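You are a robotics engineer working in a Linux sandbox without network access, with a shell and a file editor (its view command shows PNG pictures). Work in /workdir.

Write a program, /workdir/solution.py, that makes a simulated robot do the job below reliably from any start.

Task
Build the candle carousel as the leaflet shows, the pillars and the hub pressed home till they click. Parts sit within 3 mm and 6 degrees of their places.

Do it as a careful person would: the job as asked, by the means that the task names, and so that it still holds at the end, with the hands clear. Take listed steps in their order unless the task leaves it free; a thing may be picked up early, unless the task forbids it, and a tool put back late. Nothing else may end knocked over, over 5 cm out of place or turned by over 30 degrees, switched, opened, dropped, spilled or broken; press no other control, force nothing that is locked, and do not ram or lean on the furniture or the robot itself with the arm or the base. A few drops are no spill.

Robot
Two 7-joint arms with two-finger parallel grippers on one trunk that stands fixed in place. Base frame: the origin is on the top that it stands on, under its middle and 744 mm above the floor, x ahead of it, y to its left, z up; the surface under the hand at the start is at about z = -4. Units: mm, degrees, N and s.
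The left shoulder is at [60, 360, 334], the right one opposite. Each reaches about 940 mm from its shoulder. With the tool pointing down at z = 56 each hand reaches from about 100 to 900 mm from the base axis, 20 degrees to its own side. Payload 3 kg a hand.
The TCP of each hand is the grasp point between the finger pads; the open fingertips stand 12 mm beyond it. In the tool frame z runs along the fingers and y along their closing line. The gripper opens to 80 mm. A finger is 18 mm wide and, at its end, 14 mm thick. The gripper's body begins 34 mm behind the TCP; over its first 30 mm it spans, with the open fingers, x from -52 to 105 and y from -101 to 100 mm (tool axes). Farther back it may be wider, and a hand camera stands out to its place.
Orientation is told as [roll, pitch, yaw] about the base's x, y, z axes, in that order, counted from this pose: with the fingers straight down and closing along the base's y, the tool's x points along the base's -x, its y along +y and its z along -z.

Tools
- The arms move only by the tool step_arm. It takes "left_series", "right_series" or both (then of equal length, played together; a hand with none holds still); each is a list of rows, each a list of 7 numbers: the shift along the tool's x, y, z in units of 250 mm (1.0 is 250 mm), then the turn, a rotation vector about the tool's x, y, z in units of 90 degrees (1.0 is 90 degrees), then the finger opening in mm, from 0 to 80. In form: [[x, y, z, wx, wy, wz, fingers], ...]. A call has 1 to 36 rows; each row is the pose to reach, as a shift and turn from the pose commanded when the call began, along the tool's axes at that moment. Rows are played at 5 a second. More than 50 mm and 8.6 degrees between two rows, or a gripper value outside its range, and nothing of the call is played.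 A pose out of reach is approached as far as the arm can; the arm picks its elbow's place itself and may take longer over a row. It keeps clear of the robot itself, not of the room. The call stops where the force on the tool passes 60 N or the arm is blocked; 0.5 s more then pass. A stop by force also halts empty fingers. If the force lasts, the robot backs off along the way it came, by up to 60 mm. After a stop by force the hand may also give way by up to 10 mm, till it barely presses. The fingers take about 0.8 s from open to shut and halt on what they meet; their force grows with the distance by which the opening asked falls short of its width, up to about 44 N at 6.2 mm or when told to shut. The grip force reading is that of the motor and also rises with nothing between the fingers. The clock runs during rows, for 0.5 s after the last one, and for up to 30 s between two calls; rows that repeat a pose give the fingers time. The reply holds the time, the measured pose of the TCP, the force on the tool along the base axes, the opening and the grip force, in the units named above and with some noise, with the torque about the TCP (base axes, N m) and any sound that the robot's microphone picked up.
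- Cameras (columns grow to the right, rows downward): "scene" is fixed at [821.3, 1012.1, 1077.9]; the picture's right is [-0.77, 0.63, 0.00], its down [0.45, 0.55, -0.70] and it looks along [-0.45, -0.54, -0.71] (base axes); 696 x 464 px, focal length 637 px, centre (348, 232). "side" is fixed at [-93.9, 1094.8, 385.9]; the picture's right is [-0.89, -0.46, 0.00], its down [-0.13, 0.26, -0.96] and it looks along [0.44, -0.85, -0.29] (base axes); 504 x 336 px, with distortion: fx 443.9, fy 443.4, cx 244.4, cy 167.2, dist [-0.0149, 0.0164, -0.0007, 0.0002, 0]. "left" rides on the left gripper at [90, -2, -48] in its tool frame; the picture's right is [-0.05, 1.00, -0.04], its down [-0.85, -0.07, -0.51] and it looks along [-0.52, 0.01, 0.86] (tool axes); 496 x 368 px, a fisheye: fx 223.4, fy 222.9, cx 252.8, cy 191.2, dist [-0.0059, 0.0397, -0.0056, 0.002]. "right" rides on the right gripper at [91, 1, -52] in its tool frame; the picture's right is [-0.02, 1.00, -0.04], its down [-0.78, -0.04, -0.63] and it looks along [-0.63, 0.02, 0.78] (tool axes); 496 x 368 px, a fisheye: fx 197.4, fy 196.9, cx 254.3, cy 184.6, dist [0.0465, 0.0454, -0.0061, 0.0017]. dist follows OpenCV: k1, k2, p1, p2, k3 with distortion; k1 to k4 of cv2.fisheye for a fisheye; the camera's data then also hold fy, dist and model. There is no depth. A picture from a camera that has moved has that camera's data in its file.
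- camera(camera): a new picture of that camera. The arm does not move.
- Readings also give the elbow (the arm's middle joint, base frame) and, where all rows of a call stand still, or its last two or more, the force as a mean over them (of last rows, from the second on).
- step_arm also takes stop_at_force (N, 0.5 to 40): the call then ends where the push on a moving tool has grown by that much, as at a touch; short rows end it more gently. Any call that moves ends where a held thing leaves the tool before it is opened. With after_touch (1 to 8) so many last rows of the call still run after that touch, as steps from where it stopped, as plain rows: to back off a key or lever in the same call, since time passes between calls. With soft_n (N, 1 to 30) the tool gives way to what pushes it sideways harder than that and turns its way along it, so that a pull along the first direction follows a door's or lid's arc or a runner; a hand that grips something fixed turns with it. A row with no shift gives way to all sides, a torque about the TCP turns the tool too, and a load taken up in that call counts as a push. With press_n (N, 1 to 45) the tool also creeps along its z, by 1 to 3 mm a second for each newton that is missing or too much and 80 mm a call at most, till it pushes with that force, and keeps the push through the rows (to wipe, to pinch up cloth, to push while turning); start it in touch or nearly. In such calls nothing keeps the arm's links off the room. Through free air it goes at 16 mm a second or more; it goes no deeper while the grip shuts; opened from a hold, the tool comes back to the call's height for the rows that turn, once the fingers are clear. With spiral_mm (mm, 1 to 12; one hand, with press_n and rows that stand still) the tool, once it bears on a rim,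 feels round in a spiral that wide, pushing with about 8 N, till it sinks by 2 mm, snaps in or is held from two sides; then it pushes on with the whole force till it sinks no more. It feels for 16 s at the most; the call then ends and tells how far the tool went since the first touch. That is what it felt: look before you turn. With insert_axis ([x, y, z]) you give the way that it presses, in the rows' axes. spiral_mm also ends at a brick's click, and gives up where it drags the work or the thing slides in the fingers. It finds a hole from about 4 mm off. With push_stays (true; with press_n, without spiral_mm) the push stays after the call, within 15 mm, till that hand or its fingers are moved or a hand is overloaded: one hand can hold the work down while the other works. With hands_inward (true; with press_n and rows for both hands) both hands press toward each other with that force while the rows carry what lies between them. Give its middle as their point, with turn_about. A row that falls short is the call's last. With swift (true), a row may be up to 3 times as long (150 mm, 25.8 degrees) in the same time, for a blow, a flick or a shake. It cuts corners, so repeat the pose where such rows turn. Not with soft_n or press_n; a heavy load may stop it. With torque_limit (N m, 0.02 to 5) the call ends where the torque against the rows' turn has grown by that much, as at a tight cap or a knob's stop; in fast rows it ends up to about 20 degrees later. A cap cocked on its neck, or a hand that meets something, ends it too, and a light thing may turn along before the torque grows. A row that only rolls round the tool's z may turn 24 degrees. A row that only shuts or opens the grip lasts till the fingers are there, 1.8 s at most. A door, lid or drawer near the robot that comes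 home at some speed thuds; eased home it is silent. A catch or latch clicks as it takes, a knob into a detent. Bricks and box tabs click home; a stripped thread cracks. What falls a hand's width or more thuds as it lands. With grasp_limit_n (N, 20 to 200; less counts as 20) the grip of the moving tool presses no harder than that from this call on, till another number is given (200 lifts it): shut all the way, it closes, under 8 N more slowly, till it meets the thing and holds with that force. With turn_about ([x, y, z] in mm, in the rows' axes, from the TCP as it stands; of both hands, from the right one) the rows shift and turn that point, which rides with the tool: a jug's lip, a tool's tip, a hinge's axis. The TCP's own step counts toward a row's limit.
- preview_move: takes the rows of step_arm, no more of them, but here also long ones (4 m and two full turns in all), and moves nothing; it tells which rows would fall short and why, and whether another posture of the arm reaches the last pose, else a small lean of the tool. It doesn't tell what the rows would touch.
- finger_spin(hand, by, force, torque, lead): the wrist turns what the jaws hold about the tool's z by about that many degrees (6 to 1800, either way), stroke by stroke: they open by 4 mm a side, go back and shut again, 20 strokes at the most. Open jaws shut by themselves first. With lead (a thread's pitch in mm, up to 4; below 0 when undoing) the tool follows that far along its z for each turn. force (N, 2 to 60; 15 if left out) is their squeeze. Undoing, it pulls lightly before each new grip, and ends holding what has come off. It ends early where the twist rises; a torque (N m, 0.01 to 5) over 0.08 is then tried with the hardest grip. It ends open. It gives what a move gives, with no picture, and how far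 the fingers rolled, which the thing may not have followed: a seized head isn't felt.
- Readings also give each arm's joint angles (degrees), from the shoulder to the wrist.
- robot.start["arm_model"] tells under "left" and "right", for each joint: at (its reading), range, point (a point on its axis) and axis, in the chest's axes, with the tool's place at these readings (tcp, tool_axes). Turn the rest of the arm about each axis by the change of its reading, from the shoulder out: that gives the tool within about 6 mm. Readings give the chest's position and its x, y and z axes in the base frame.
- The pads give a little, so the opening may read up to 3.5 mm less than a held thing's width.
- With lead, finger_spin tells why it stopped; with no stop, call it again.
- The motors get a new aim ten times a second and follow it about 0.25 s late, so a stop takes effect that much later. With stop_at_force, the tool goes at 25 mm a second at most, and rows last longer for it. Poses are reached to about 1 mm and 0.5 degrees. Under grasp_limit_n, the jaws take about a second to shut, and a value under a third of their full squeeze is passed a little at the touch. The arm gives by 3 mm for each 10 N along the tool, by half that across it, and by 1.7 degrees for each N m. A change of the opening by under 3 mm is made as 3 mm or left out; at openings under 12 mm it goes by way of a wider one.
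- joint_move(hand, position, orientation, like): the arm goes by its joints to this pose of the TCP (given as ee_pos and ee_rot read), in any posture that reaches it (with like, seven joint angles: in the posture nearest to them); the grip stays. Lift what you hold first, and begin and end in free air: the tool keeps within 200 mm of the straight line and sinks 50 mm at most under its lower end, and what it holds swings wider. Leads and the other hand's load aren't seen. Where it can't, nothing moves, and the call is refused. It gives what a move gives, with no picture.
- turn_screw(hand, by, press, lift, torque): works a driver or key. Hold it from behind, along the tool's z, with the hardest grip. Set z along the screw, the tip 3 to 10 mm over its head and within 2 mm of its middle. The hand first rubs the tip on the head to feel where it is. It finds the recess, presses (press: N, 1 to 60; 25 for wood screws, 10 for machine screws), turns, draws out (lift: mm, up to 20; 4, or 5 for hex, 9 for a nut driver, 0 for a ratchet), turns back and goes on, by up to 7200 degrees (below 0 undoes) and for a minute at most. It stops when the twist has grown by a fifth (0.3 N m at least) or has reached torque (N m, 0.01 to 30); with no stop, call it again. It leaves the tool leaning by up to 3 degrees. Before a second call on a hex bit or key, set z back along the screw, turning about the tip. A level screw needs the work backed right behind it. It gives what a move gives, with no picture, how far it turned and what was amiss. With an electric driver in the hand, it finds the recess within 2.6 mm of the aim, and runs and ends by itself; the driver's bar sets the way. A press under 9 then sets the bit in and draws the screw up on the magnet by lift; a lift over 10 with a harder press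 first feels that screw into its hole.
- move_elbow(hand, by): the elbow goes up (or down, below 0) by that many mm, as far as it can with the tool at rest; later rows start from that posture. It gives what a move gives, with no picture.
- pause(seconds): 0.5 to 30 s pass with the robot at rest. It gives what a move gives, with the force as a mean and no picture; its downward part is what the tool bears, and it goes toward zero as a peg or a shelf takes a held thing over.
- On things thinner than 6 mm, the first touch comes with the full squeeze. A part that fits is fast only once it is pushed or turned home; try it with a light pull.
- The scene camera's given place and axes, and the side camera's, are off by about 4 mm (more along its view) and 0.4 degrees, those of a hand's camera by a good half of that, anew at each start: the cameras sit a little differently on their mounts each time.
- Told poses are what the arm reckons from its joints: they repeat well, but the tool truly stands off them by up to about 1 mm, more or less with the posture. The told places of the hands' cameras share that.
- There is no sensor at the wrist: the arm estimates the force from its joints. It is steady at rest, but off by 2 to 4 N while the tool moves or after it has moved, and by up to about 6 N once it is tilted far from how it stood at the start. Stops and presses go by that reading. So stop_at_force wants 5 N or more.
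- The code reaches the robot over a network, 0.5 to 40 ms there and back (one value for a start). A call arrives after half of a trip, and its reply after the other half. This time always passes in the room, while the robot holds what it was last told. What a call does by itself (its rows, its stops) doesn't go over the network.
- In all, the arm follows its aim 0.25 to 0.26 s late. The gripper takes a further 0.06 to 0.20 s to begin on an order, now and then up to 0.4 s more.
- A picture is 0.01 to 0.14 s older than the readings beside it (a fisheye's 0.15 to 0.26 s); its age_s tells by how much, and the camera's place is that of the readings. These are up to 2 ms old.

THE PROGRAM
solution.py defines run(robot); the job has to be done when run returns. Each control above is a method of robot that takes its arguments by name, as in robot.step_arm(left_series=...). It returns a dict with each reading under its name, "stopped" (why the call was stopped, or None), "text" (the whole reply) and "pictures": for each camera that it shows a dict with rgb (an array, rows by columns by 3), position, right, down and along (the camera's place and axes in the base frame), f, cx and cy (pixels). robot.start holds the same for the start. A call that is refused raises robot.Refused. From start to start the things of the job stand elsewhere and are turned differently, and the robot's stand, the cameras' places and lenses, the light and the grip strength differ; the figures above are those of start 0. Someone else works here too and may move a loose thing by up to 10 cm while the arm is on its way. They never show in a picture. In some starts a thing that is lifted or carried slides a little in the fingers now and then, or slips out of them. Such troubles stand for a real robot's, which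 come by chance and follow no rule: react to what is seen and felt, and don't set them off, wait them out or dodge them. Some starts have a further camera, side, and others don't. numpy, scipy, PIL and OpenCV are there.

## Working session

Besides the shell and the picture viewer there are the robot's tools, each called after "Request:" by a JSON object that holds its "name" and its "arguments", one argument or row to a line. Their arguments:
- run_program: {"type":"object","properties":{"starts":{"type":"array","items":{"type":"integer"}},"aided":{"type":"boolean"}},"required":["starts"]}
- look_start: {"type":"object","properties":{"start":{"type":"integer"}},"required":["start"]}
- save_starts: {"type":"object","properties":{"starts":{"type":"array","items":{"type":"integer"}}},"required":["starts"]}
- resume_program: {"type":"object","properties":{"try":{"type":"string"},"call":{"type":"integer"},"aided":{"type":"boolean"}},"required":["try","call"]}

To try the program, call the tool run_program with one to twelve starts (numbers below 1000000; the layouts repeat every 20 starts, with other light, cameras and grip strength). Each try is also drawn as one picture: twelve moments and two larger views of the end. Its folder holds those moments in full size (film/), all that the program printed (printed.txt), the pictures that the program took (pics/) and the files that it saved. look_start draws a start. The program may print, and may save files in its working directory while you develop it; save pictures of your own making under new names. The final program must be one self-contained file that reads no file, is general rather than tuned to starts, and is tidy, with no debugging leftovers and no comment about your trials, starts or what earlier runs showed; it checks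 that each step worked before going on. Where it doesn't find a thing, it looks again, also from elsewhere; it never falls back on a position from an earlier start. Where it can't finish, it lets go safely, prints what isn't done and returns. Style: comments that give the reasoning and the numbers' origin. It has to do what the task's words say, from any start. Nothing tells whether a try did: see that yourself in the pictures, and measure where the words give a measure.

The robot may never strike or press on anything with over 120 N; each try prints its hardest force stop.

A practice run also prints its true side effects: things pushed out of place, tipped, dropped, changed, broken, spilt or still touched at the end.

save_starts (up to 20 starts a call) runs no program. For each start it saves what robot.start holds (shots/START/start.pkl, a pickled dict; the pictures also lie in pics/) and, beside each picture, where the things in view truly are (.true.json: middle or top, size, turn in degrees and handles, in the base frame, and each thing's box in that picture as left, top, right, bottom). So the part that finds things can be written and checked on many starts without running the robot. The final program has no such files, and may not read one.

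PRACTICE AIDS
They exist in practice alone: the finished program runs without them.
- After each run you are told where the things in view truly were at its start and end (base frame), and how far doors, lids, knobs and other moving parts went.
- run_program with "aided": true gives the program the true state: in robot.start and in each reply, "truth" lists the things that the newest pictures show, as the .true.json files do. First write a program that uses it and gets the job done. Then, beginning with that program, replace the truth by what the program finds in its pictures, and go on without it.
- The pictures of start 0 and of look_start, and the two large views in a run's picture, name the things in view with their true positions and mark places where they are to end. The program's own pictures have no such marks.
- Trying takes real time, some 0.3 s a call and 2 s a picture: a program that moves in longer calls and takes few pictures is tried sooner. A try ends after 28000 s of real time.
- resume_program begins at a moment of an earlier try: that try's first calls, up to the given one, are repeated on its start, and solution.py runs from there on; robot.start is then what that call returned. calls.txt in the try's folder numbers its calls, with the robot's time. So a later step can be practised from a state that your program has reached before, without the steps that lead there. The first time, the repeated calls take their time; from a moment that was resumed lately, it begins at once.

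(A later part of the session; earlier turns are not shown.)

```bash
cd /workdir && cat src/f_vision.py
```

```text
# ---------------------------------------------------------------------------
# Seeing: a shape's outline is laid over the pictures and moved onto the edges there
# ---------------------------------------------------------------------------
def tints(rgb):
    """ln(red / green), ln(blue / green) and ln(brightness); the 8 counts calm the grain in the dark."""
    logs = np.log(np.maximum(rgb, 0) + 8)
    return np.stack([logs[..., 0] - logs[..., 1], logs[..., 2] - logs[..., 1],
                     (logs[..., 0] + logs[..., 1]) / 2], -1)


def likeness(tint, paint):
    """From 0 to 1: how well a tint agrees with a paint."""
    hue, half_angle, least, greatest = np.moveaxis(PAINT_TABLE[paint], -1, 0)
    strength = np.hypot(tint[..., 0], tint[..., 1]) + 1e-3
    off_hue = np.abs(wrap(np.degrees(np.arctan2(tint[..., 1], tint[..., 0])) - hue)) - half_angle
    misfit = ((np.maximum(off_hue, 0) / 10) ** 2 + (np.maximum(1 - strength / least, 0) / 0.35) ** 2
              + (np.maximum(strength - greatest, 0) / 0.12) ** 2)
    return 1 / (1 + misfit ** 2)


def edge_likeness(inner, outer, paint):
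    """From 0 to 1: how much it looks as if this paint ended between two tints."""
    step = inner - outer
    contrast = np.sqrt(step[..., 0] ** 2 + step[..., 1] ** 2 + 0.3 * step[..., 2] ** 2)
    contrast = np.where(paint == PAINT["dark"], -0.5 * step[..., 2], contrast)
    contrast = np.where(paint == PAINT["steel"], 2 * contrast, contrast)
    contrast = np.where((paint == PAINT["white"]) & (step[..., 2] < -0.2), 0, contrast)
    return likeness(inner, paint) * np.clip((contrast - 0.04) / 0.25, 0, 1)


def white_balance(rgb):
    """Gains that turn the commonest near-grey, which is the table's, into grey."""
    tint = tints(rgb[::3, ::3].reshape(-1, 3).astype(float))
    tint = tint[(tint[:, 2] > np.log(50)) & (tint[:, 2] < np.log(240)), :2]
    grey = np.zeros(2)
    for window in (0.3, 0.2, 0.15, 0.1, 0.07, 0.07):
        grey = np.median(tint[norm(tint - grey) < window], axis=0)
    return np.exp(-vec(grey[0], 0, grey[1]))


def camera_pose(picture):
    axes = np.array([picture["right"], picture["down"], picture["along"]], float).T
    return pose(picture["position"], Rotation.from_matrix(axes).as_matrix())


class Camera:
    """A hand's camera: where it is told to sit on the tool, and where it is found to sit."""

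    def __init__(self, picture, tool):
        self.told = inverse(tool) @ camera_pose(picture)
        self.mount = self.told.copy()
        self.gains = np.ones(3)
        self.focal = vec(picture["f"], picture["fy"])
        self.centre = vec(picture["cx"], picture["cy"]) - 0.5  # told from the corner of the first pixel
        self.dist = np.array(picture["dist"], float)

    def pixels(self, points):
        """OpenCV's fisheye model, for points in the camera's frame."""
        off_axis = np.hypot(points[..., 0], points[..., 1]) + 1e-9
        angle = np.arctan2(off_axis, points[..., 2])
        bent = angle * np.polyval([*self.dist[::-1], 1], angle * angle)
        return self.centre + self.focal * points[..., :2] * (bent / off_axis)[..., None]


class View:
    """One picture of a hand's camera, with the hand as it stood."""

    def __init__(self, camera, picture, opening):
        self.camera = camera
        self.tool = camera_pose(picture) @ inverse(camera.told)
        self.raw = picture["rgb"]
        self.hand = finger_shape(opening)
        self.load = []  # (shape, pose) of the other hand and of what was held
        self.balance()

    def balance(self):
        self.rgb = (self.raw * self.camera.gains).astype(np.float32)
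        self.tint = tints(cv2.GaussianBlur(self.rgb, (0, 0), 0.6)).astype(np.float32)
        self._patches = {}

    @property
    def frame(self):
        return self.tool @ self.camera.mount

    @property
    def eye(self):
        return self.frame[:3, 3]

    def pixels(self, points):
        return self.camera.pixels(apply(inverse(self.frame), points))

    def shows(self, pixels):
        """Whether pixels lie in the picture and in the lens's circle, which is about as wide."""
        height, width = self.rgb.shape[:2]
        return ((pixels > 4).all(-1) & (pixels < (width - 5, height - 5)).all(-1)
                & (norm(pixels - self.camera.centre) < 0.475 * width))

    @staticmethod
    def sample(image, pixels):
        grid = pixels.reshape(len(pixels), -1, 2).astype(np.float32)
        values = cv2.remap(image, grid, None, cv2.INTER_LINEAR, borderMode=cv2.BORDER_REPLICATE)
        return values.reshape(*pixels.shape[:-1], *image.shape[2:])

    def patches(self, paint):
        """A picture that is high where this paint stands out from what is around it."""
        if paint not in self._patches:
            like = likeness(self.tint, paint).astype(np.float32)
            if paint in (PAINT["steel"], PAINT["dark"]):
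                # Neither has a colour of its own: they are thin things darker than their ground.
                ground = cv2.morphologyEx(self.tint[..., 2], cv2.MORPH_CLOSE, np.ones((11, 11)))
                like *= np.clip((ground - self.tint[..., 2]) / 0.25, 0, 1)
            self._patches[paint] = cv2.GaussianBlur(like, (0, 0), 1.2) - 0.6 * cv2.blur(like, (41, 41))
        return self._patches[paint]

    def cast(self, shape, T, points):
        """Depth and paint at which the rays toward these points meet a shape."""
        eye = apply(inverse(T), self.eye)
        rays = unit(points.reshape(-1, 3) - self.eye) @ T[:3, :3]
        depth, paint = np.full(len(rays), np.inf), np.full(len(rays), -1)
        near = norm(np.cross(rays, shape.middle - eye)) < shape.radius
        if near.any():
            depth[near], paint[near] = shape.cast(eye, rays[near])
        paint[np.isinf(depth)] = -1
        return depth.reshape(points.shape[:-1]), paint.reshape(points.shape[:-1])

    def sees_past(self, others, points):
        """Whether the rays toward these points miss the hand and the others, which are (shape, pose) pairs."""
        return np.all([np.isinf(self.cast(*other, points)[0]) for other in [(self.hand, self.tool), *others]], axis=0)


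class Outline:
    """The points of a shape at which a view should show one of its paints ending."""

    def __init__(self, view, shape, T, others=(), spacing=2.5, offset=np.eye(4)):
        """The shape stands at T @ offset, the points are kept in T's frame; others may hide some."""
        self.view = view
        T = T @ offset
        eye = apply(inverse(T), view.eye)
        focal = view.camera.focal[0]
        local, tangent = shape.creases(eye, spacing * max(norm(eye - shape.middle), 60) / focal)
        points, tangent = apply(T, local), tangent @ T[:3, :3].T
        distance = norm(points - view.eye)
        # One pixel across the line; rays at these many pixels tell the paints on its two sides.
        across = unit(np.cross(tangent, points - view.eye)) * (distance / focal)[:, None]
        probes = points + vec(-1.5, -0.1, 0.1, 1.5)[:, None, None] * across
        depth, paint = view.cast(shape, T, probes)
        on_line = np.abs(depth[1:3] - distance) < 4
        # Of two paints, the nearer or the more telling one counts as the inside.
        flip = on_line[1] & (~on_line[0] | np.isin(paint[1], (PAINT["wood"], PAINT["white"])))
        keep = on_line.any(0) & (depth[1:3].min(0) > distance - 4) & (paint[1] != paint[2])
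        keep &= (paint[0] == paint[1]) & (paint[2] == paint[3])
        self.whole = max(keep.sum(), 1)
        keep &= view.shows(view.pixels(points))
        probes = points[keep] + vec(-3, 3)[:, None, None] * across[keep]
        free = np.ones(keep.sum(), bool)
        for other, place in [(view.hand, view.tool), *others]:
            free &= view.cast(other, place, probes)[0].min(0, initial=np.inf) > distance[keep] - 3
        keep[keep] = free
        self.points = apply(offset, local[keep])
        self.outward = (np.where(flip[:, None], -across, across) @ T[:3, :3] @ offset[:3, :3].T)[keep]
        self.paint = np.where(flip, paint[2], paint[1])[keep]

    def scores(self, poses, reach=1.5, count=90):
        """For each pose, the summed likeness of the outline's points, and how many were used."""
        chosen = np.unique(np.linspace(0, len(self.points) - 1, min(count, len(self.points))).astype(int))
        if not len(chosen):
            return np.zeros(len(poses)), 0
        sides = self.points[chosen] + vec(-reach, reach)[:, None, None] * self.outward[chosen]
        seen = inverse(self.view.frame) @ poses
        points = np.einsum("pij,snj->psni", seen[:, :3, :3], sides) + seen[:, None, None, :3, 3]
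        tint = View.sample(self.view.tint, self.view.camera.pixels(points))
        return edge_likeness(tint[:, 0], tint[:, 1], self.paint[chosen]).sum(1), len(chosen)

    def find_edges(self, T, reach):
        """Looks up to reach pixels across the outline at pose T for the edge that belongs to it."""
        pixels = self.view.pixels(apply(T, self.points))
        self.normal = unit(self.view.pixels(apply(T, self.points + self.outward)) - pixels)
        along = self.normal[:, ::-1] * (1, -1)
        steps = np.arange(-reach - 2, reach + 2.1, 0.5)
        grid = pixels[:, None] + steps[:, None] * self.normal[:, None]
        rgb = sum(View.sample(self.view.rgb, grid + k * along[:, None]) for k in (-1, 0, 1)) / 3
        tint = tints(rgb)
        change = ndimage.gaussian_filter1d(rgb, 1.3, axis=1, order=1)
        # Shadows and shading change all channels alike, so a change of hue counts more.
        slope = norm(change - 0.5 * change.mean(-1, keepdims=True))
        before, here, after = slope[:, 3:-5], slope[:, 4:-4], slope[:, 5:-3]
        like = edge_likeness(tint[:, 1:-7], tint[:, 8:], self.paint[:, None])
        merit = like * np.sqrt(here) * (here >= before) * (here > after)
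        merit *= 1 - 0.4 * (steps[4:-4] / reach) ** 2
        best = np.arange(len(merit)), merit.argmax(1)
        bend = np.minimum(before[best] - 2 * here[best] + after[best], -1e-6)
        offset = steps[4:-4][best[1]] + 0.25 * np.clip((before[best] - after[best]) / bend, -1, 1)
        self.edges = pixels + offset[:, None] * self.normal
        self.trust = like[best] * (merit[best] > 0)

    def misses(self, T):
        return ((self.view.pixels(apply(T, self.points)) - self.edges) * self.normal).sum(1)


def least_misses(misses, trust, start, reach):
    """Robust Gauss-Newton. The unknowns are scaled so that 1 is what each is expected to be off by."""
    x = np.array(start, float)
    for width in (reach, reach / 2, reach / 3, reach / 4):
        now = misses(x)
        J = np.array([(misses(x + 0.01 * step) - now) / 0.01 for step in np.eye(len(x))]).T
        weight = trust / (1 + (now / max(width, 0.6)) ** 2) ** 2
        x -= np.linalg.solve(J.T @ (weight[:, None] * J) + np.eye(len(x)), J.T @ (weight * now) + x)
    return x


def nudged(T, change, about):
    """T shifted by change[:3] and turned by change[3:], both in the frame about."""
    return about @ pose(change[:3], turn(change[3:])) @ inverse(about) @ T


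def hunt(shape, views, guess, doubt, about, others=()):
    """A random search for the pose whose outline lies best on edges; it brings a Sighting within reach."""
    draws = np.random.default_rng(0).normal(size=(5, 400, 6)) * doubt
    for share, changes in zip((1, 0.8, 0.6, 0.4, 0.2), draws):
        poses = np.array([guess, *(nudged(guess, share * change, about) for change in changes)])
        score = sum(Outline(view, shape, guess, others).scores(poses, 1 + 2 * share, 60)[0] for view in views)
        guess = poses[np.argmax(score)]
    return guess


def best_lean(shape, views, pivot, height, others=()):
    """The pose, leaning by up to 3 degrees with its axis at this height on pivot, that lies best on edges."""
    leans = [lean for lean in grid(range(-9, 10), range(-9, 10), [0]) / 3 if norm(lean) <= 3]
    poses = np.array([pose(pivot, turn(lean)) @ pose(-UP * height) for lean in leans])
    straight = pose(pivot - UP * height)
    score = sum(Outline(view, shape, straight, [*others, *view.load]).scores(poses, 2)[0] for view in views)
    return poses[np.argmax(score)]


class Sighting:
    """A pose fitted to some views. agreement: the share of the visible outline that lies on edges."""

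    def __init__(self, members, views, guess, doubt, others=(), about=None, reach=4.0):
        """members: (shape, offset) pairs that move as one.

        doubt: by how many mm and degrees guess may be off, along the axes of the frame about.
        reach: how many mm from the first outline its edges are sought.
        """
        about = pose(guess[:3, 3]) if about is None else about
        # The seventh unknown: blur makes all of an outline seem up to a third of a pixel wider or thinner.
        doubt = np.maximum(vec(*doubt, 0.3), 1e-4)
        x = np.zeros(7)

        def place(x):
            return nudged(guess, (x * doubt)[:6], about)

        def misses(x):
            T = place(x)
            return np.concatenate([line.misses(T) for line in lines]) + x[6] * doubt[6]

        hiding = {view: [*others, *(pair for pair in view.load if pair[0] is not members[0][0])] for view in views}
        self.pose, self.agreement, self.count, self.lines = guess, 0.0, 0, []
        for share in (1, 0.6, 0.3) if reach < 5 else (1, 0.7, 0.4, 0.15):
            T = place(x)
            lines = [Outline(view, shape, T, hiding[view], offset=offset)
                     for view in views for shape, offset in members]
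            lines = [line for line in lines if len(line.points)]
            if not lines:
                return
            for line in lines:
                distance = norm(apply(T, line.points.mean(0)) - line.view.eye)
                pixels = np.clip(round(share * reach * line.view.camera.focal[0] / distance), 2, 14)
                line.find_edges(T, pixels)
            trust = np.concatenate([line.trust for line in lines])
            x = least_misses(misses, trust, x, pixels)
        self.pose, self.lines, self.count = place(x), lines, len(trust)
        self.agreement = (np.minimum(trust / 0.3, 1) * (np.abs(misses(x)) < 1.3)).sum() / (len(trust) + 3)


def calibrate(camera, views, shape, guess, size_doubt, others=()):
    """Corrects the camera's mount from views of the base, which stands level, and of the fingers.

    The fingers fix the camera's place on the tool, the base its axes; the views' distances
    from each other give the base's size. Returns the base's pose and that size factor.
    """
    # The mount is said to be off by a good 2 mm, more along the view, and by 0.2 degrees.
    doubt = vec(3, 3, 5, 0.3, 0.3, 0.3, 20, 20, 20, 10, size_doubt)

    def settle(x):
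        change = x * doubt
        camera.mount = camera.told @ pose(change[:3], turn(change[3:6]))
        T = pose(guess[:3, 3] + change[6:9], turn(UP * change[9]) @ guess[:3, :3])
        return T, 1 + change[10]

    def misses(x):
        T, size = settle(x)
        grown = T @ np.diag([size, size, size, 1])
        return np.concatenate([line.misses(grown) for line in lines]
                              + [line.misses(line.view.tool) for line in pads])

    lead = inverse(camera.told) @ camera.mount
    x = np.r_[lead[:3, 3], turn_of(lead[:3, :3]), np.zeros(5)] / doubt
    for reach in (6, 4, 2.5, 2):
        T, size = settle(x)
        lines = [line for line in (Outline(view, shape, T, others) for view in views) if len(line.points)]
        pads = [pad_outline(view) for view in views]
        for line in lines:
            line.find_edges(T @ np.diag([size, size, size, 1]), reach)
        for line in pads:
            line.find_edges(line.view.tool, min(reach, 3))
        x = least_misses(misses, np.concatenate([line.trust for line in lines + pads]), x, reach)
    return settle(x)


def pad_outline(view):
    """The outline of the black pads, without their grooved inner faces."""
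    line = Outline(view, view.hand, view.tool, spacing=1.5)
    dark = line.paint == PAINT["dark"]
    keep = dark & (np.abs(line.points[:, 1]) > np.abs(line.points[dark, 1]).min() + 1.5)
    line.points, line.outward, line.paint = line.points[keep], line.outward[keep], line.paint[keep]
    return line


def grid(*ranges):
    return np.stack(np.meshgrid(*ranges, indexing="ij"), -1).reshape(-1, len(ranges)).astype(float)


def moved_copies(T, shifts):
    poses = np.tile(T, (len(shifts), 1, 1))
    poses[:, :3, 3] += shifts
    return poses


def find_pads(camera, views):
    """A first correction of the camera's place on the tool: the shift that puts the pads right."""
    for span, reach in ((9.0, 3.0), (1.8, 1.5)):
        shifts = grid(*[np.linspace(-span, span, 13)] * 3)
        score = sum(pad_outline(view).scores(view.tool @ moved_copies(np.eye(4), shifts), reach)[0]
                    for view in views)
        camera.mount = shifted(camera.mount, -shifts[score > 0.98 * score.max()].mean(0))


def likely_places(shape, views, stances, centre, span):
    """Poses within span (x, y) of centre at which the views show the shape's paints, the likeliest first.

    Each of the stances, poses over the origin, is tried at every point of a 3 mm grid.
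    """
    step = 3.0 if shape.radius < 200 else 9.0
    standing = all(lean_of(stance) < 10 for stance in stances)  # else the holes in its top may not show
    core = [(point, paint) for point, paint in shape.core if standing or paint != PAINT["dark"]]
    cores = np.array([apply(stance, [point for point, _ in core]) for stance in stances])
    xs, ys = (np.arange(-half, half, step) for half in span + np.abs(cores[..., :2]).max((0, 1)))
    cells = (grid(xs, ys, [0]) + vec(*centre[:2], 0)).reshape(len(xs), -1, 3)
    levels, paints = 5 * np.round(cores[..., 2] / 5), np.array([paint for _, paint in core])
    layers = {}  # how much of a paint the views show over each cell, at one level
    for level in np.unique(levels):
        wanted = np.unique(paints[(levels == level).any(0)])
        amounts, weights = 0, 0.05
        for view in views:
            pixels = view.pixels(cells + level * UP)
            weight = view.shows(pixels) * (300 / norm(cells - view.eye)) ** 4  # near views count most
            amounts += weight * np.array([View.sample(view.patches(paint), pixels) for paint in wanted])
            weights += weight
        layers.update({(level, paint): np.float32(amount / weights) for paint, amount in zip(wanted, amounts)})
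    best, which = np.zeros(cells.shape[:2]), np.zeros(cells.shape[:2], int)
    for index, points in enumerate(cores):
        score = sum(np.roll(layers[level, paint], (round(-x / step), round(-y / step)), (0, 1))
                    for (x, y, _), level, paint in zip(points, levels[index], paints))
        which[score > best] = index
        best = np.maximum(best, score)
    peaks = (best == ndimage.maximum_filter(best, 7)) & (best > 0.1 * len(core))
    peaks &= (np.abs(cells[..., :2] - centre[:2]) < span).all(-1)
    return [shifted(stances[which[peaks][k]], cells[peaks][k]) for k in np.argsort(-best[peaks])[:200]]
```

```bash
cd /workdir && cat src/k_build.py
```

```text
# ---------------------------------------------------------------------------
# Building
# ---------------------------------------------------------------------------
# The leaflet's steps, in its order. A place is (part, what it goes on, radius, angle, height, depth of the fit).
STEPS = [
    [("spindle", "base", 0, 0, 22, 24)],
    [("disc", "base", 0, 0, 51.3, 185.7)],
    [(kind, "disc", PEG_RING, angle, 6.3, 10.2) for kind, (_, angle) in SPOTS.items()],
    [("candle", "base", CANDLE_RING, angle, 22.8, 15.2) for angle in (30, 150, 270)],
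    [("pillar", "base", PILLAR_RING, angle, 24, 16) for angle in (90, 210, 330)],
    [("crown", "base", 0, 0, 189.8, 46.6)],
    [("hub", "crown", 0, 0, 32.5, 14.5)],
    [("vane", "hub", VANE_RING, angle, 21, 18.2) for angle in range(0, 360, 60)],
]
CLICKING = ("pillar", "hub")
TIGHT = ("candle", *CLICKING)
HARDEST_PRESS = 50  # N; no fit needs more than 42, and the reading may be off by 6
CLICKS = {"click", "snap"}  # what the microphone may call it
ASIDE = {"disc": 110, "crown": 50, "hub": 50, "vane": 75}  # they hide their seats till they are moved this far
# The fits have about 0.6 mm of play, and the pictures err most along the camera's view.
PROBES = [(0, 0), (1.3, 0), (-1.3, 0), (0, 1.3), (0, -1.3), (2.6, 0), (-2.6, 0)]
PATIENCE = 15  # setbacks with one part before the job is given up

Source = namedtuple("Source", "grip posture pose seat local")


class Builder:
    def __init__(self, robot):
        self.world = World()
        self.arms = left, right = [Arm(robot, name, self.world) for name in ("left", "right")]
        left.other, right.other = right, left
        self.lookout = Lookout(self.world, self.arms)
        self.seats, self.flaws = {}, []
        self.arm, self.source = left, None  # the arm at work, and where it took its part from
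        self.tray_way_back = None

    def open_seats(self, step):
        """The seats of a step that are still empty."""
        scale = self.world.scale
        for kind, owner, radius, angle, height, depth in step:
            period = 120 if kind == "disc" else PERIODS.get(kind, 1)
            local = upright(polar(radius, angle, height) * scale, angle)
            self.seats.setdefault((kind, angle), Seat(kind, self.world.the(owner), local, depth * scale, period))
        seats = [self.seats[kind, angle] for kind, _, _, angle, _, _ in step]
        return [seat for seat in seats if all(thing.seat is not seat for thing in self.world.things)]

    def build(self):
        setbacks = fumbles = 0  # since a seat was filled, and since a part was gripped
        while (seats := next(filter(None, map(self.open_seats, STEPS)), None)) or self.tray_way_back:
            try:
                if self.arm.has_slid:
                    self.sight_held(self.arm.look())
                self.lookout.find_lost(self.arm)
                if fumbles % 4 == 3:
                    self.put_back()
                    raise Changed("it was put down, as a fresh grip may do better")
                if not seats:
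                    self.return_tray()
                elif not self.free_vanes(seats) and self.advance(seats) in seats:
                    setbacks = 0
            except Failed as failure:
                kinds = " or ".join(sorted({seat.kind for seat in seats})) or "tray"
                print(f"Setback with the {kinds}: {failure}")
                self.arm = self.arm.other if self.arm.other.held else self.arm
                setbacks, fumbles = setbacks + 1, fumbles + 1
                if setbacks > PATIENCE or isinstance(failure, Missing):
                    raise
            fumbles *= bool(self.arm.held)

    def free_vanes(self, seats):
        """Slides the tray outward once all vanes left on it are too near the shoulder; tells whether it did."""
        arm, vanes = self.arms[1], [thing for thing in self.world.on_tray() if thing.kind == "vane"]
        if seats[0].kind != "vane" or self.arm.held or self.tray_way_back or not 0 < len(vanes) < COUNTS["vane"]:
            return False
        if max(norm((vane.pose[:3, 3] - arm.chain.shoulder)[:2]) for vane in vanes) > EASY_REACH:
            return False
        path = plan_tray_path(self.world, arm, vanes)
        if path:
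            self.slide_tray(path, [path[0], self.world.the("tray").pose])
        return bool(path)

    def return_tray(self):
        self.slide_tray(self.tray_way_back, None)

    def slide_tray(self, path, way_back):
        """Drags the tray by its rack through these poses."""
        def level(T):
            return upright((*T[:2, 3], self.world.table), bearing(T[:3, 0]))

        def follow(T):
            for thing, place in places.items():
                thing.pose = level(T) @ place

        self.arm = arm = self.arms[1]
        tray = self.world.the("tray")
        stand = plan_tray_grip(self.world, arm, path)
        arm.other.park()
        self.take_hold(stand, RACK_GRIP)
        grasp = inverse(level(tray.pose)) @ arm.pose
        places = {thing: inverse(level(tray.pose)) @ thing.pose for thing in [tray, *self.world.on_tray()]}
        try:
            # It weighs about 4 N, so a push of 15 N means that it has met something.
            if any(arm.feel(level(T) @ grasp, force=15) > 15 for T in path):
                way_back = way_back or path[-1:]
                raise Failed("the tray met something")
        finally:
            self.tray_way_back = way_back
            follow(arm.pose @ inverse(grasp))
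            arm.grip(RACK_GRIP.opening)
            arm.move(shifted(arm.pose, 90 * UP))
        follow(self.sight(tray, [arm.look()]).pose)

    def plan(self, arms, things, seats):
        """The move that takes one of these like parts to a seat, or else to a socket to be gripped anew there."""
        world, kind = self.world, things[0].kind
        goals = [seat for seat in seats if seat.kind == kind]
        # The sockets are free till the pillars come.
        stages = [Seat(kind, world.the("base"), pose(polar(PILLAR_RING, angle, 39.5) * world.scale), 0, 60)
                  for angle in (90, 210, 330)]
        if kind == "disc":
            if not (things[0].seat or (things[0].parent and self.source.grip is SIDE_GRIP)):
                return plan_move(world, arms, things, stages, GRIPS[kind])  # on the tray it lies too low for that grip
            if (move := plan_move(world, arms, things, goals, [SIDE_GRIP])).cost < 35:
                return move
            goals[0].period = 6  # it spins freely, so the turn that the leaflet shows is only the first choice
            return plan_move(world, arms, things, goals, [SIDE_GRIP])
        move = plan_move(world, arms, things, goals, GRIPS[kind])
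        if kind in SPOTS and not things[0].staged and not (move.place and move.place.cost < 20):
            return plan_move(world, arms, things, stages, GRIPS[kind])
        return move

    def next_pick(self, seats):
        moves = []
        for kind in sorted({seat.kind for seat in seats}):
            things = [thing for thing in self.world.all(kind) if thing.seat not in self.seats.values()]
            fallen = [thing for thing in things if not thing.seat and self.world.is_fallen(kind, thing.pose)]
            if (move := self.plan(self.arms, things, seats)).pick:
                moves.append(move)
            elif fallen and (move := plan_rescue(self.world, self.arms, fallen[0])).pick:
                return move
        if not moves:
            thing = (fallen or things)[0]
            thing.lost = thing.parent is None  # it may lie otherwise than was seen
            raise Failed("no hand can take it")
        # Of the figures, the one with the least room goes first, while the disc is still bare.
        return max(moves, key=lambda move: move.place.cost + move.cost - 3 * move.pick.cost)

    def next_for_held(self, seats):
        """Where the held part goes: to its seat or, if it is held by its foot, into the other hand."""
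        arm, thing, move = self.arm, self.arm.held, NO_MOVE
        arm.other.park()
        if not any(self.source.grip is grip for grip in FOOT_GRIPS[thing.kind]):
            move = self.plan([arm], [thing], seats)
        else:
            meetings = meeting_poses(arm)
            while not move.pick and (view := arm.look_from(meetings)):
                self.sight_held(view)
                move = self.plan([arm.other], [thing], seats)
        if move is NO_MOVE:
            self.put_back()
            raise Changed("it was put down, as this grip leads nowhere")
        return move

    def advance(self, seats):
        """Takes up the next part, or puts the held one in its seat; returns that part or that seat."""
        move = self.next_for_held(seats) if self.arm.held else self.next_pick(seats)
        stand = move.pick or move.place
        self.arm = stand.arm
        try:
            if not self.arm.other.held:
                self.arm.other.park()
            if move.pick:
                self.pick(stand, move.grip)
            else:
                self.place(stand)
        except Failed as failure:
            if not isinstance(failure, (Changed, Slipped)):
                self.world.failures.append(stand.tool)
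                if move.pick and stand.subject.parent is None:
                    stand.subject.lost = True
            raise
        return stand.subject

    def sight(self, thing, views):
        """Corrects the pose of a thing, after that of what it is mounted on."""
        if thing.seat:
            self.sight(thing.parent, views)
        if thing.seat or thing.kind == "base":
            seen = self.world.sight_mounted(thing, views)
        else:
            seen = self.world.sight_loose(thing.kind, views, thing.pose, [thing])
        if seen.agreement > (0.4 if thing.kind == "spindle" else 0.5):
            thing.pose = seen.pose
        elif seen.count > 100 or not (thing.seat or thing.kind == "base"):  # a held part may hide all of it
            if thing.seat and not thing.seat.depth:
                thing.attach(None)
            thing.lost = thing.parent is None
            raise Failed(f"the {thing.kind} does not show where it should be")
        return seen

    def sight_held(self, view, doubted=False):
        """Corrects the part's pose in the fingers."""
        arm, thing, taken = self.arm, self.arm.held, view.tool @ self.source.local
        views, others = [view], [*self.world.solids(), (view.hand, view.tool)]
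        # Its errors are told at the TCP, with y along the closing line and z along the part.
        about = view.tool @ pose(axes=turn((0, bearing(self.source.local[[2, 0], 2]), 0)))
        spin = {"disc": 8, "crown": 8, "hub": 8, "vane": 4}.get(thing.kind, 0)  # a round neck rolls as the pads shut

        def fit(guess, doubt):
            return Sighting([(thing.shape, np.eye(4))], views, guess, doubt, others, about)

        def merit(rival):
            """The pictures and the opening must both agree, and a pose gains nothing by being half hidden."""
            x, y, z = apply(inverse(view.tool) @ rival.pose, thing.shape.skin).T
            pinched = y[(np.abs(x) < 10) & (z > -9) & (z < 13)]
            misfit = not len(pinched) or not -2 < np.ptp(pinched) - arm.width < 6
            return 0.4 + (rival.agreement - 0.4) * min(1, (rival.count + 1) / (seen.count + 1)) - 0.2 * misfit

        def as_taken():
            """One view tells little along its own line, and the part's height was well known when it was taken."""
            sags = (0, -3, 3, -6, 6) if thing.kind == "vane" else (0,)  # under the weight of its blade
            return likeliest(fit(nudged(taken, vec(0, 0, 0, 0, sag, rolled), about), (1, 0.7, 0.4, 0.7, 1.5, spin))
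                             for sag in sags for rolled in ((0, -12, 12) if thing.kind in THREADED else (0,)))

        def as_slid():
            """It may have slid down or turned, but only between the flat pads."""
            down = view.tool[:3, :3] @ unit(-view.tool[2, :3] * (1, 0, 1))
            hunted = (hunt(thing.shape, views, shifted(taken, down * slide), (2.5, 0, 3, 0, 5, spin), about, others)
                      for slide in range(0, 37, 6))
            return max((fit(T, (2, 0.7, 2, 0.7, 3, spin)) for T in (taken, *hunted)), key=merit)

        seen, doubted = as_taken(), doubted or arm.has_slid
        if not doubted and (merit(seen) < 0.85 or norm((seen.pose - taken)[:3, 3]) > 2):
            doubted = merit(seen) < 0.6 or merit(as_slid()) > merit(seen) + 0.06
        if doubted:
            views += arm.other.look_across(thing.middle)
            seen = as_taken()
            if merit(slid := as_slid()) > merit(seen) + 0.08 / len(views) * (not arm.has_slid):
                seen, self.source = slid, self.source._replace(local=inverse(view.tool) @ slid.pose)
        arm.known_width = arm.width
        if seen.agreement < (0.4 if thing.kind == "spindle" else 0.5):
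            raise Failed(f"the {thing.kind} does not show in the fingers as it was taken")
        thing.local, view.load[0] = inverse(view.tool) @ seen.pose, (thing.shape, seen.pose)
        return seen

    def take_hold(self, stand, grip):
        """Comes down on a thing, with a look from above, and shuts the fingers on it; returns the last view."""
        arm, thing = stand.arm, stand.subject
        arm.grip(grip.opening)
        arm.travel(stand.posture)
        views = [self.lookout.watch(arm)] + ([arm.other.look()] if arm.other.held else [])
        self.sight(thing, views)
        goal, above = stand.corrected(), arm.pose
        arm.move(shifted(goal, 0.7 * (above - stand.tool)[:3, 3]))
        try:
            free, lying = arm.force, lean_of(thing.pose) > 45
            short, push = arm.feel(goal), (arm.force - free)[2]
            if short > (max(stand.depth - 3, 5) if lying else 2):  # from a tray's rim the tips may still reach it
                raise Failed("the fingers touched something on their way down")
            if grounded := lying and (short > 1.2 or push > 4):  # they would drag the tray as they shut
                arm.move(shifted(arm.pose, UP * (1.5 + 0.3 * max(push, 0))))
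            views.append(arm.look())
            self.sight(thing, views)
            goal = stand.corrected()
            if lying:
                goal[2, 3] = max(goal[2, 3], arm.pose[2, 3] - (not grounded))
            arm.settle(goal)
            arm.grip(0, grasp_limit_n=20 if thing.kind in SPOTS else 200)  # a hard grip squeezes a taper out
            # Under the full squeeze the pads give by up to 3.5 mm.
            if not -5 < arm.width - grip.width * self.world.scale < 2 or arm.width < 2:
                raise Failed(f"the fingers shut to {arm.width:.1f} mm")
        except Failed:
            arm.grip(grip.opening)
            arm.move(above)
            raise
        return views[-1]

    def pick(self, stand, grip):
        arm, giver, thing = stand.arm, stand.arm.other, stand.subject
        before = self.take_hold(stand, grip)
        self.source = Source(grip, stand.posture, thing.pose, thing.seat, inverse(arm.pose) @ thing.pose)
        handed, way_out = giver.held, thing.pose[:3, 2] if lean_of(thing.pose) < 7 else UP
        thing.attach(arm)
        arm.known_width = arm.width
        if handed:
            self.source = self.source._replace(posture=None, pose=pose(thing.pose[:3, 3]))
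            giver.grip(giver.width + 10)
            giver.move(giver.pose @ pose((0, 0, -HAND_GAP)), 80)
        elif thing.kind in RACKED:
            arm.move(shifted(arm.pose, way_out * 30), 25)
            if way_out is not UP and self.world.rack_has_risen(thing, self.source.pose, before, arm.look()):
                self.put_back()
                raise Failed("it jammed in its hole")
        else:
            arm.move(shifted(arm.pose, way_out * 8), 50)

    def put_back(self):
        """Sets the held part down: where it stood or, if it had fallen, where there is more room."""
        arm, thing, source = self.arm, self.arm.held, self.source
        fallen = not source.seat and self.world.is_fallen(thing.kind, source.pose)
        rest = fallen and plan_rest(self.world, arm, source.pose).place
        if not rest and source.posture is None:
            raise Failed("there is no room to put it down")
        arm.other.park()
        if rest or norm((thing.pose - source.pose)[:2, 3]) > 10:
            arm.travel((rest or source).posture)
        above = arm.pose
        if thing.kind in RACKED and not fallen:
            self.enter(arm, shifted(source.pose, UP * 27), shifted(source.pose, -UP))
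        else:
            goal = rest.tool if rest else source.pose @ inverse(thing.local)
            arm.settle(shifted(goal, 12 * UP))
            arm.feel(shifted(goal, -2 * UP), 15)
        thing.attach(source.seat and source.seat.owner, source.seat)
        if not fallen:
            thing.pose = source.pose
        arm.grip(arm.width + 16)
        arm.move(above)
        thing.lost = fallen  # it may roll

    @staticmethod
    def enter(arm, outside, inside):
        """Lowers the held part from one pose toward another; where it meets a rim, it tries a little aside."""
        thing = arm.held
        for ahead, aside in PROBES:
            probe = turn(UP * (bearing(arm.pose[:3, 1]) - 90)) @ (ahead, aside, 0)
            arm.settle(shifted(outside, probe), thing.local)
            arm.feel(shifted(inside, probe) @ inverse(thing.local), 12)
            if (outside - thing.pose)[2, 3] > min(7, (outside - inside)[2, 3] - 4):
                return
        arm.move(shifted(arm.pose, 15 * UP), 50)
        raise Failed("it found no way in")

    def place(self, stand):
        arm, seat, thing = stand.arm, stand.subject, stand.arm.held
        spun = stand.grasp @ thing.local  # the part's turn in its seat
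        threaded = thing.kind in THREADED and seat.depth > 0
        spindle = self.world.the("spindle")

        def over(height, share=0):
            """The part's pose over its seat; by share it follows the lean of the spindle's tip."""
            tip = apply(spindle.pose, UP * spindle.shape.skin[:, 2].max())
            return shifted(seat.pose @ pose(UP * height) @ spun, share * (tip - seat.pose[:3, 3]) * (1, 1, 0))

        try:
            arm.travel(stand.posture)
            views = [self.lookout.watch(arm)]
            self.sight_held(views[0])
            if thing.kind in ("disc", "hub"):  # they spin freely, so the hand keeps its turn however they have rolled
                spun = upright((0, 0, 0), bearing((stand.grasp @ thing.local)[:3, 0]))
            if thing.kind in ASIDE and seat.depth:
                views += arm.look_past(ASIDE[thing.kind])
            self.sight(seat.owner, views)
            if threaded:
                self.sight(spindle, views)
            stand.confirm(over(0) @ inverse(thing.local))
            arm.settle(over(seat.depth + 8, threaded), thing.local)
            views.append(arm.look())
            self.sight_held(views[-1])
            if not threaded:
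                self.sight(seat.owner, views)
            self.insert(seat, over, threaded)
        except Slipped as failure:
            if norm((thing.pose - seat.pose)[:2, 3]) > 10:
                raise
            print(f"Setback: {failure}")  # from so near it may well have dropped into its seat
        unpressed, thing.lost = thing.lost and thing.kind in TIGHT, False
        thing.staged = not seat.depth
        thing.attach(seat.owner, seat)
        thing.pose = over(0) @ pose(axes=turn((0, 2 * (thing.kind == "vane"), 0)))  # a vane droops in its hole
        arm.grip(arm.width + (9 if thing.kind in ("vane", *SPOTS) else 16))
        for goal in [shifted(arm.pose, shift) for shift in stand.retreat]:
            arm.move(goal)
        views = [arm.look()]
        self.check(thing, views, unpressed)
        if thing.kind in ("spindle", "disc", *SPOTS) and seat.depth:  # its lean follows the load
            self.sight(spindle, views)

    def insert(self, seat, over, threaded):
        """Takes the held part from just over its seat all the way in, or back up."""
        arm, thing = self.arm, self.arm.held
        above, arm.heard = arm.pose, set()
        if threaded and thing.kind != "hub":
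            self.enter(arm, over(seat.depth + 2.5, 1), over(seat.depth - 22, 1))
            # Once the tip is through, the part stands the spindle upright.
            for height, speed in ((seat.depth - 24, 12), (15, 25)):
                if arm.feel(over(height) @ inverse(thing.local), speed) > 3:
                    arm.move(above, 50)
                    raise Failed("it caught on the spindle")
            self.enter(arm, over(14), over(-1.5))
        else:
            self.enter(arm, over(seat.depth + 2.5, threaded), over(-1.5))
        if seat.height_of(thing) < seat.depth - 3 and (thing.kind in TIGHT or seat.height_of(thing) > 1.5):
            self.press(arm, seat)
        if arm.heard & CLICKS or thing.kind == "spindle":  # once in its bearing, that sinks by its own weight
            return
        if seat.height_of(thing) > 2.5:  # it is wedged, or it is home and has slid in the fingers
            self.sight_held(arm.look(), doubted=True)
            self.rock(seat, over)
        if (short := seat.height_of(thing)) > 2.5:
            arm.move(above, 50)
            raise Failed(f"it stopped {short:.1f} mm above its place")
        if thing.kind in CLICKING and not arm.heard & CLICKS:
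            self.flaws.append(f"a {thing.kind} was pressed with {HARDEST_PRESS} N, but no click was heard")

    def rock(self, seat, over):
        """Leans a wedged part to each side in turn and pushes on; pulled out, it would lift what it sticks in."""
        arm, thing = self.arm, self.arm.held
        for lean in [(0, 0)] if thing.kind in TIGHT else [(0, 0), (0, 2.5), (0, -2.5), (2, 0), (-2, 0), (0, 0)]:
            height = seat.height_of(thing)
            if not 2 < height < min(seat.depth - 3, 20) or arm.heard & CLICKS:
                return
            leaning = over(height + 1) @ pose(axes=turn((*lean, 0))) @ inverse(thing.local)
            arm.line(leaning, 12)
            arm.feel(shifted(leaning, -UP * (height + 2.5)), 12)
            if thing.kind in TIGHT or seat.height_of(thing) > 1.5:
                self.press(arm, seat)

    def sits_right(self, thing, views, least):
        """Whether the views show a mounted part within the task's 3 mm and 6 degrees, and that sighting."""
        self.sight(thing.parent, views)
        seen = self.world.sight_mounted(thing, views)
        off = inverse(thing.seat.pose) @ seen.pose
        return seen.agreement > least and norm(off[:3, 3]) < 3 and lean_of(off) < 6, seen

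    def check(self, thing, views, unpressed):
        """A part that isn't fast in its seat, not even as seen from other sides, is to be taken up again."""
        right, seen = self.sits_right(thing, views, 0.65)
        if not right:
            right, seen = self.sits_right(thing, views + self.arm.look_around(thing.middle, 170), 0.45)
        shows = seen.agreement > 0.45
        if not unpressed and (right or (shows and not thing.seat.depth)):
            return
        if not unpressed and (thing.kind in CLICKING or (shows and thing.kind in THREADED)):
            self.flaws.append(f"a {thing.kind} does not show right in its place")  # pulling at it would lift the rest
        elif shows:
            owner = thing.seat.owner
            thing.pose, thing.seat = seen.pose, Seat(thing.kind, owner, inverse(owner.pose) @ seen.pose, 0, 360)
            raise Failed("it does not sit right")
        else:
            thing.attach(None)
            thing.lost = True
            raise Failed("it has not stayed in its place")

    def press(self, arm, seat):
        """Presses the held part home. The arm gives way, so that a step of 3 mm adds only some 7 N."""
        thing, start, rest, aim = arm.held, arm.pose, arm.force, arm.pose
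        most = HARDEST_PRESS if thing.kind in TIGHT else 14
        for _ in range(16):
            # Each step also undoes the arm's giving way sideways, which would tilt the part.
            before, goal = arm.pose, pose((*start[:2, 3], arm.pose[2, 3] - 3), start[:3, :3])
            if arm.heard & CLICKS:
                break
            if arm.line(goal)["stopped"]:
                return  # the robot has backed off by itself
            aim, force = aim @ inverse(before) @ goal, norm(arm.force - rest)
            # On its floor it stops the hand, or from some 20 N on it slides in the fingers.
            on_its_floor = seat.height_of(thing) < (0.7 if force > 16 and (before - arm.pose)[2, 3] < 0.4 else -3)
            if force > most or (on_its_floor and thing.kind not in CLICKING):
                break
        arm.line(arm.pose @ inverse(aim) @ arm.pose)  # the aim comes back to where the tool is

    def let_go(self):
        """Opens the hand only once its part bears on something: its old place, or else whatever is below."""
        try:
            self.put_back()
        except Failed:
            if self.arm.held:
                drop = self.arm.held.skin[:, 2].min() - self.world.table
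                self.arm.feel(shifted(self.arm.pose, -UP * drop))
                self.arm.held.attach(None)
                self.arm.grip(self.arm.width + 16)

    def park(self):
        self.arm.park()
        self.arm.other.park()

    def finish(self):
        """Leaves the hands empty and clear, and tells what isn't done."""
        for step, due in ((self.let_go, self.arm.held), (self.return_tray, self.tray_way_back), (self.park, True)):
            try:
                if due:
                    step()
            except Failed as failure:
                self.flaws.append(str(failure))
        done = [key for key, seat in self.seats.items() if any(thing.seat is seat for thing in self.world.things)]
        left = [kind for step in STEPS for kind, _, _, angle, _, _ in step if (kind, angle) not in done]
        if any(hub.seat and lean_of(hub.pose) > 3.5 for hub in self.world.all("hub")):  # the crown holds it to 1 degree
            self.flaws.append("the spindle leans, as if it had left its bearing")
        if left:
            self.flaws.append("not mounted: " + ", ".join(left))
        print("Not done: " + "; ".join(self.flaws) if self.flaws else "The carousel is built.")


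def run(robot):
    builder = Builder(robot)
    try:
        builder.lookout.survey()
        builder.build()
    except Exception as failure:  # whatever went wrong, the hands are to let go and leave
        builder.flaws.append(str(failure) if isinstance(failure, Failed) else repr(failure))
    builder.finish()
```

```bash
cd /workdir && cat src/j_survey.py && sed -n 1,40p src/d_solid.py && cat dev/views.py dev/t90.py dev/build.py
```

```text
# ---------------------------------------------------------------------------
# Keeping the picture of the table true: the first survey, and the search for what has moved
# ---------------------------------------------------------------------------
class Lookout:
    def __init__(self, world, arms):
        self.world, self.arms = world, arms

    def sweep(self, arm, x=350, height=365):
        """Views of this arm's half of the table; tilted by 30 degrees, its camera looks straight down."""
        arm.other.park()
        views = [arm.look_from(arm.viewpoint(vec(x + ahead, y * arm.side, height + up), 0, tilt)
                               for up in (0, 60, 160) for ahead, tilt in ((0, 30), (50, 30), (0, 15)))
                 for y in (540, 370, 200, 30)]
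        return [view for view in views if view]

    def survey(self):
        """Finds every thing, the table's height, the parts' scale and the cameras' true places."""
        world, views = self.world, []
        # The arm that stands farther out has the freer way.
        for arm in sorted(self.arms, key=lambda arm: -arm.side * arm.pose[1, 3]):
            arm.park()
        for arm in self.arms:
            own = self.sweep(arm)
            arm.camera.gains = np.median([white_balance(view.rgb) for view in own], axis=0)
            for view in own:
                view.balance()
            find_pads(arm.camera, own)
            views += own
        for x, least in ((250, 0.68), (480, 0.64), (None, 0.6)):  # doubtful finds wait for more views
            if (world.all("base") or self.find_base(views)) and world.add_missing(views, least=least):
                break
            if x:
                views += [view for arm in self.arms[::-1] for view in self.sweep(arm, x)]
        for kind, count in COUNTS.items():  # what is still missing may have fallen over, or moved between the views
            for _ in range(count - len(world.all(kind))):
                if kind in FLAT:
                    raise Missing(f"the {kind} was not found")
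                world.things.append(Thing(kind, world.shapes[kind], world.the("base").pose, lost=True))
        self.find_lost(self.arms[0])
        world.surveyed, world.right_edge = True, world.the("tray").skin[:, 1].min() - 200
        for arm, size_doubt in zip(self.arms[::-1], (0.02, 0.001)):
            self.calibrate_camera(arm, size_doubt)
        for thing in world.things:
            seen = world.sight_loose(thing.kind, views, thing.pose, [thing])
            if thing.kind != "base" and seen.agreement > SEEN:
                thing.pose = seen.pose

    def find_base(self, views):
        """The sizes vary by some percent, so several are tried."""
        world = self.world
        for scale in (0.96, 0.93, 0.99, 0.90, 1.02):
            world.resize(scale)
            if world.add_missing(views, ["base"]):
                base = world.the("base")
                for arm in self.arms:
                    own = nearest([view for view in views if view.camera is arm.camera], base.middle)
                    self.adopt(*calibrate(arm.camera, own, base.shape, base.pose, 0.03))
                return True
        return False

    def adopt(self, base_pose, size):
        self.world.the("base").pose = base_pose
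        self.world.table = base_pose[2, 3]
        self.world.resize(self.world.scale * size)

    def calibrate_camera(self, arm, size_doubt):
        """Close views of the bare base, from both sides and with the fingers at several openings."""
        world, base = self.world, self.world.the("base")
        arm.other.park()
        for _ in range(3):
            heading, views = bearing(base.middle - arm.chain.shoulder), []
            for yaw, tilt, height, opening in ((-90, 0, 104, 80), (0, 40, 134, 50), (0, 0, 84, 20), (90, 0, 104, 80)):
                arm.grip(opening)
                view = arm.look_from(pose(base.pose[:3, 3] + polar(15, heading + yaw + swing, height + up),
                                          tool_axes(heading + yaw + swing, tilt + more))
                                     for up in (0, 40, 90, 160) for more in (0, 20, -20) for swing in (0, 25, -25))
                if view and self.follow_moves(arm, view):
                    break
                views += [view] if view else []
            else:
                for _ in range(2):
                    self.adopt(*calibrate(arm.camera, views, base.shape, base.pose, size_doubt, world.solids([base])))
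                return
        raise Failed("the base does not stay in its place")

    def follow_moves(self, arm, view):
        """Finds again whatever the view shows to have left its place; tells whether the arm went to look."""
        gone = [thing for thing in self.world.things if self.world.is_gone(thing, view)]
        for thing in gone:
            print(f"The {thing.kind} is not where it was.")
            thing.lost = True
        if gone:
            self.find_lost(arm)
        return bool(gone)

    def watch(self, arm):
        """A view in which all things are where they were."""
        view = arm.look()
        if self.follow_moves(arm, view):
            raise Changed("something was moved")
        return view

    def find_lost(self, arm):
        """Seeks each lost thing under its last place, from more and more sides, and then all over the table."""
        for thing in [thing for thing in self.world.things if thing.lost]:
            views, last = [], vec(*thing.middle[:2], self.world.table + 20)
            arm.other.park()
            for sides, span, least in (((-50, 50), 150, 0.72), ((0, 100), 250, 0.68)):
                views += arm.look_around(last, sides=sides)
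                if views and self.locate(thing, views, last, span, least):
                    break
            else:
                for x, least in ((350, 0.65), (230, 0.6), (480, SEEN)):
                    views += self.sweep(arm.other, x) + self.sweep(arm, x)
                    if self.locate(thing, views, *TABLE, least):
                        break
                else:
                    raise Missing(f"the {thing.kind} was not found")

    def locate(self, thing, views, centre, span, least):
        """Tells whether the views show the lost thing, standing or fallen, with at least this agreement."""
        world = self.world
        guesses = [thing.pose]
        if thing.kind in ("pillar", "candle"):  # their holes let them lean by up to some 12 degrees
            guesses.append(hunt(thing.shape, views[:4], thing.pose, (2, 2, 1, 8, 8, 0), thing.pose @ pose(12 * UP)))
        seen = likeliest([*(world.sight_loose(thing.kind, views, T) for T in guesses),
                          *world.search(thing.kind, views, centre, span)])
        if thing.kind not in FLAT and seen.agreement < 0.8:
            seen = likeliest([seen, *world.search(thing.kind, views, centre, span, fallen=True)])
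        if seen.agreement > least:
            T = seen.pose
            if thing.kind == "base":  # of the turns that look alike, the nearest keeps the mounted parts right
                T = T @ upright((0, 0, 0), -120 * round((bearing(T[:3, 0]) - bearing(thing.pose[:3, 0])) / 120))
                T[2, 3] = world.table
            thing.doubts += norm(T[:3, 3] - thing.pose[:3, 3]) < 5
            thing.pose, thing.lost = T, False
            thing.clutter = world.clutter(views, thing.middle)
        return not thing.lost

# ---------------------------------------------------------------------------
# Shapes: the same solids give outlines to the cameras and clearances to the planner
# ---------------------------------------------------------------------------
# A colour is the point (ln(red / green), ln(blue / green)) of a balanced picture; it hardly moves with
# shading or exposure. A paint is a sector of that plane, which holds some 90% of its pixels:
# (direction, half angle, least and greatest distance from grey).
PAINTS = {
    "red": (-5, 28, 0.4, 3),
    "wood": (-59, 18, 0.2, 0.6),
    "brass": (-68, 16, 0.4, 3),
    "yellow": (-76, 13, 0.5, 3),
    "orange": (-46, 25, 0.35, 1.2),
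    "green": (-138, 14, 0.35, 3),
    "tray": (-170, 18, 0.15, 0.6),
    "brown": (-34, 23, 0.15, 0.55),
    "print": (-40, 35, 0.15, 3),
    "steel": (0, 180, 1e-3, 0.35),
    "white": (0, 180, 1e-3, 0.13),
    "dark": (0, 180, 1e-3, 3),
}
PAINT = {name: index for index, name in enumerate(PAINTS)}
PAINT_TABLE = np.array(list(PAINTS.values()))


def turned(paint, profile, at=(0, 0)):
    """Cone frustums about an upright axis, from (radius, height) pairs that rise."""
    return [("cone", (at[0], at[1], r0, z0, r1, z1, PAINT[paint]))
            for (r0, z0), (r1, z1) in zip(profile, profile[1:]) if z1 > z0]


def rod(paint, radius, z0, z1, at=(0, 0)):
    return turned(paint, [(radius, z0), (radius, z1)], at)


def hull(paint, corners):
    return [("hull", (np.array(corners, float), PAINT[paint]))]


def box(paint, xs, ys, zs, frame=np.eye(4)):
"views(run, snap): G, builder, {n: View}"
import pickle
from snapl import load
def views(run,n=None):
    S=pickle.load(open(f'/workdir/runs/{run}/snaps.pkl','rb')); G,b=load(run,max(k for k in S if k<=n) if n else min(S))
    L=pickle.load(open(f'/workdir/runs/{run}/log.pkl','rb')); V={}; wd={'left':80,'right':80}
    for nm,a,o in L:
        if isinstance(o,dict):
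            for h in wd: wd[h]=o.get(h+'_gripper_width',wd[h])
        if nm=='camera': p=o['pictures'][a['camera']]; V[p['n']]=v=G['View'](b.arms[a['camera']=='right'].camera,p,wd[a['camera']]); v.truth=o.get('truth')
    return G,b,V
from views import views
import cv2,time,re,sys
ims=[]
cases=[('051_start82',429),('048_start60',205),('048_start66',1089),('048_start62',505),('048_start63',855),('048_start66',407),('048_start70',220),('048_start70',847),('048_start70',1366),('048_start68',920),('048_start64',276),('050_start65',738)]
for run,n in cases:
    import pickle
    S=pickle.load(open(f'/workdir/runs/{run}/snaps.pkl','rb')); k=min(k for k in S if k>=n)
    G,b,V=views(run,k); np=G['np']; w=b.world
    ns=[m for m in sorted(V) if m<=n][-2:]
    line=[l for l in open(f'/workdir/runs/{run}/printed.txt') if l.startswith(f'[{n} ') and 'fallen' in l][0]; kind=line.split('search ')[1].split()[0]
    p=np.array(re.search(r"\('\[(.*?)\]",line).group(1).split(),float)
    th=min(w.all(kind),key=lambda t:np.linalg.norm(t.pose[:3,3]-p))
    t=time.process_time(); C=w.clutter([V[m] for m in ns],th.middle); print(run,ns,len(C),round(time.process_time()-t,2),th.middle.round(),round(w.table,1))
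    v=V[ns[-1]]; st=np.arange(-130,130,0.7); cells=(G['grid'](st,st,[14])+(*th.middle[:2],w.table)).reshape(len(st),-1,3)
    im=G['View'].sample(v.rgb,v.pixels(cells)); im=(255*np.clip(im/np.percentile(im,99.5),0,1)**0.8).astype(np.uint8)[:,:,::-1].copy()
    for c in C:
        q=(c[:2]-th.middle[:2]+130)/0.7; hi=c[2]-w.table>18; cv2.circle(im,(int(q[1])+int(hi),int(q[0])+int(hi)),0,(255,255,0) if hi else (255,0,255),-1)
    ims.append(im)
cv2.imwrite('/workdir/v/a.png',np.vstack([np.hstack(ims[i:i+4]) for i in range(0,12,4)]))
"build.py [final] [stop=kind] [resume=run:call]"
import sys,glob,pickle,base64
o=dict(a.split('=') if '=' in a else (a,1) for a in sys.argv[1:])
src='\n\n\n'.join(open(f).read().strip('\n') for f in sorted(glob.glob('/workdir/src/*.py')))+'\n'
if 'final' not in o:
    R=None
    if 'resume' in o:
        r,n=o['resume'].split(':'); R=(int(n),base64.b64encode(pickle.load(open(f'/workdir/runs/{r}/snaps.pkl','rb'))[int(n)]).decode())
    src+=open('/workdir/dev/hooks.py').read()+f"STOP_AT={o.get('stop')!r}\nRESUME={R!r}\n"
    if 'extra' in o: src+=open(o['extra']).read()
compile(src,'s','exec'); open(o.get('out','/workdir/solution.py'),'w').write(src); print(len(src.split('\n')),'lines')
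```

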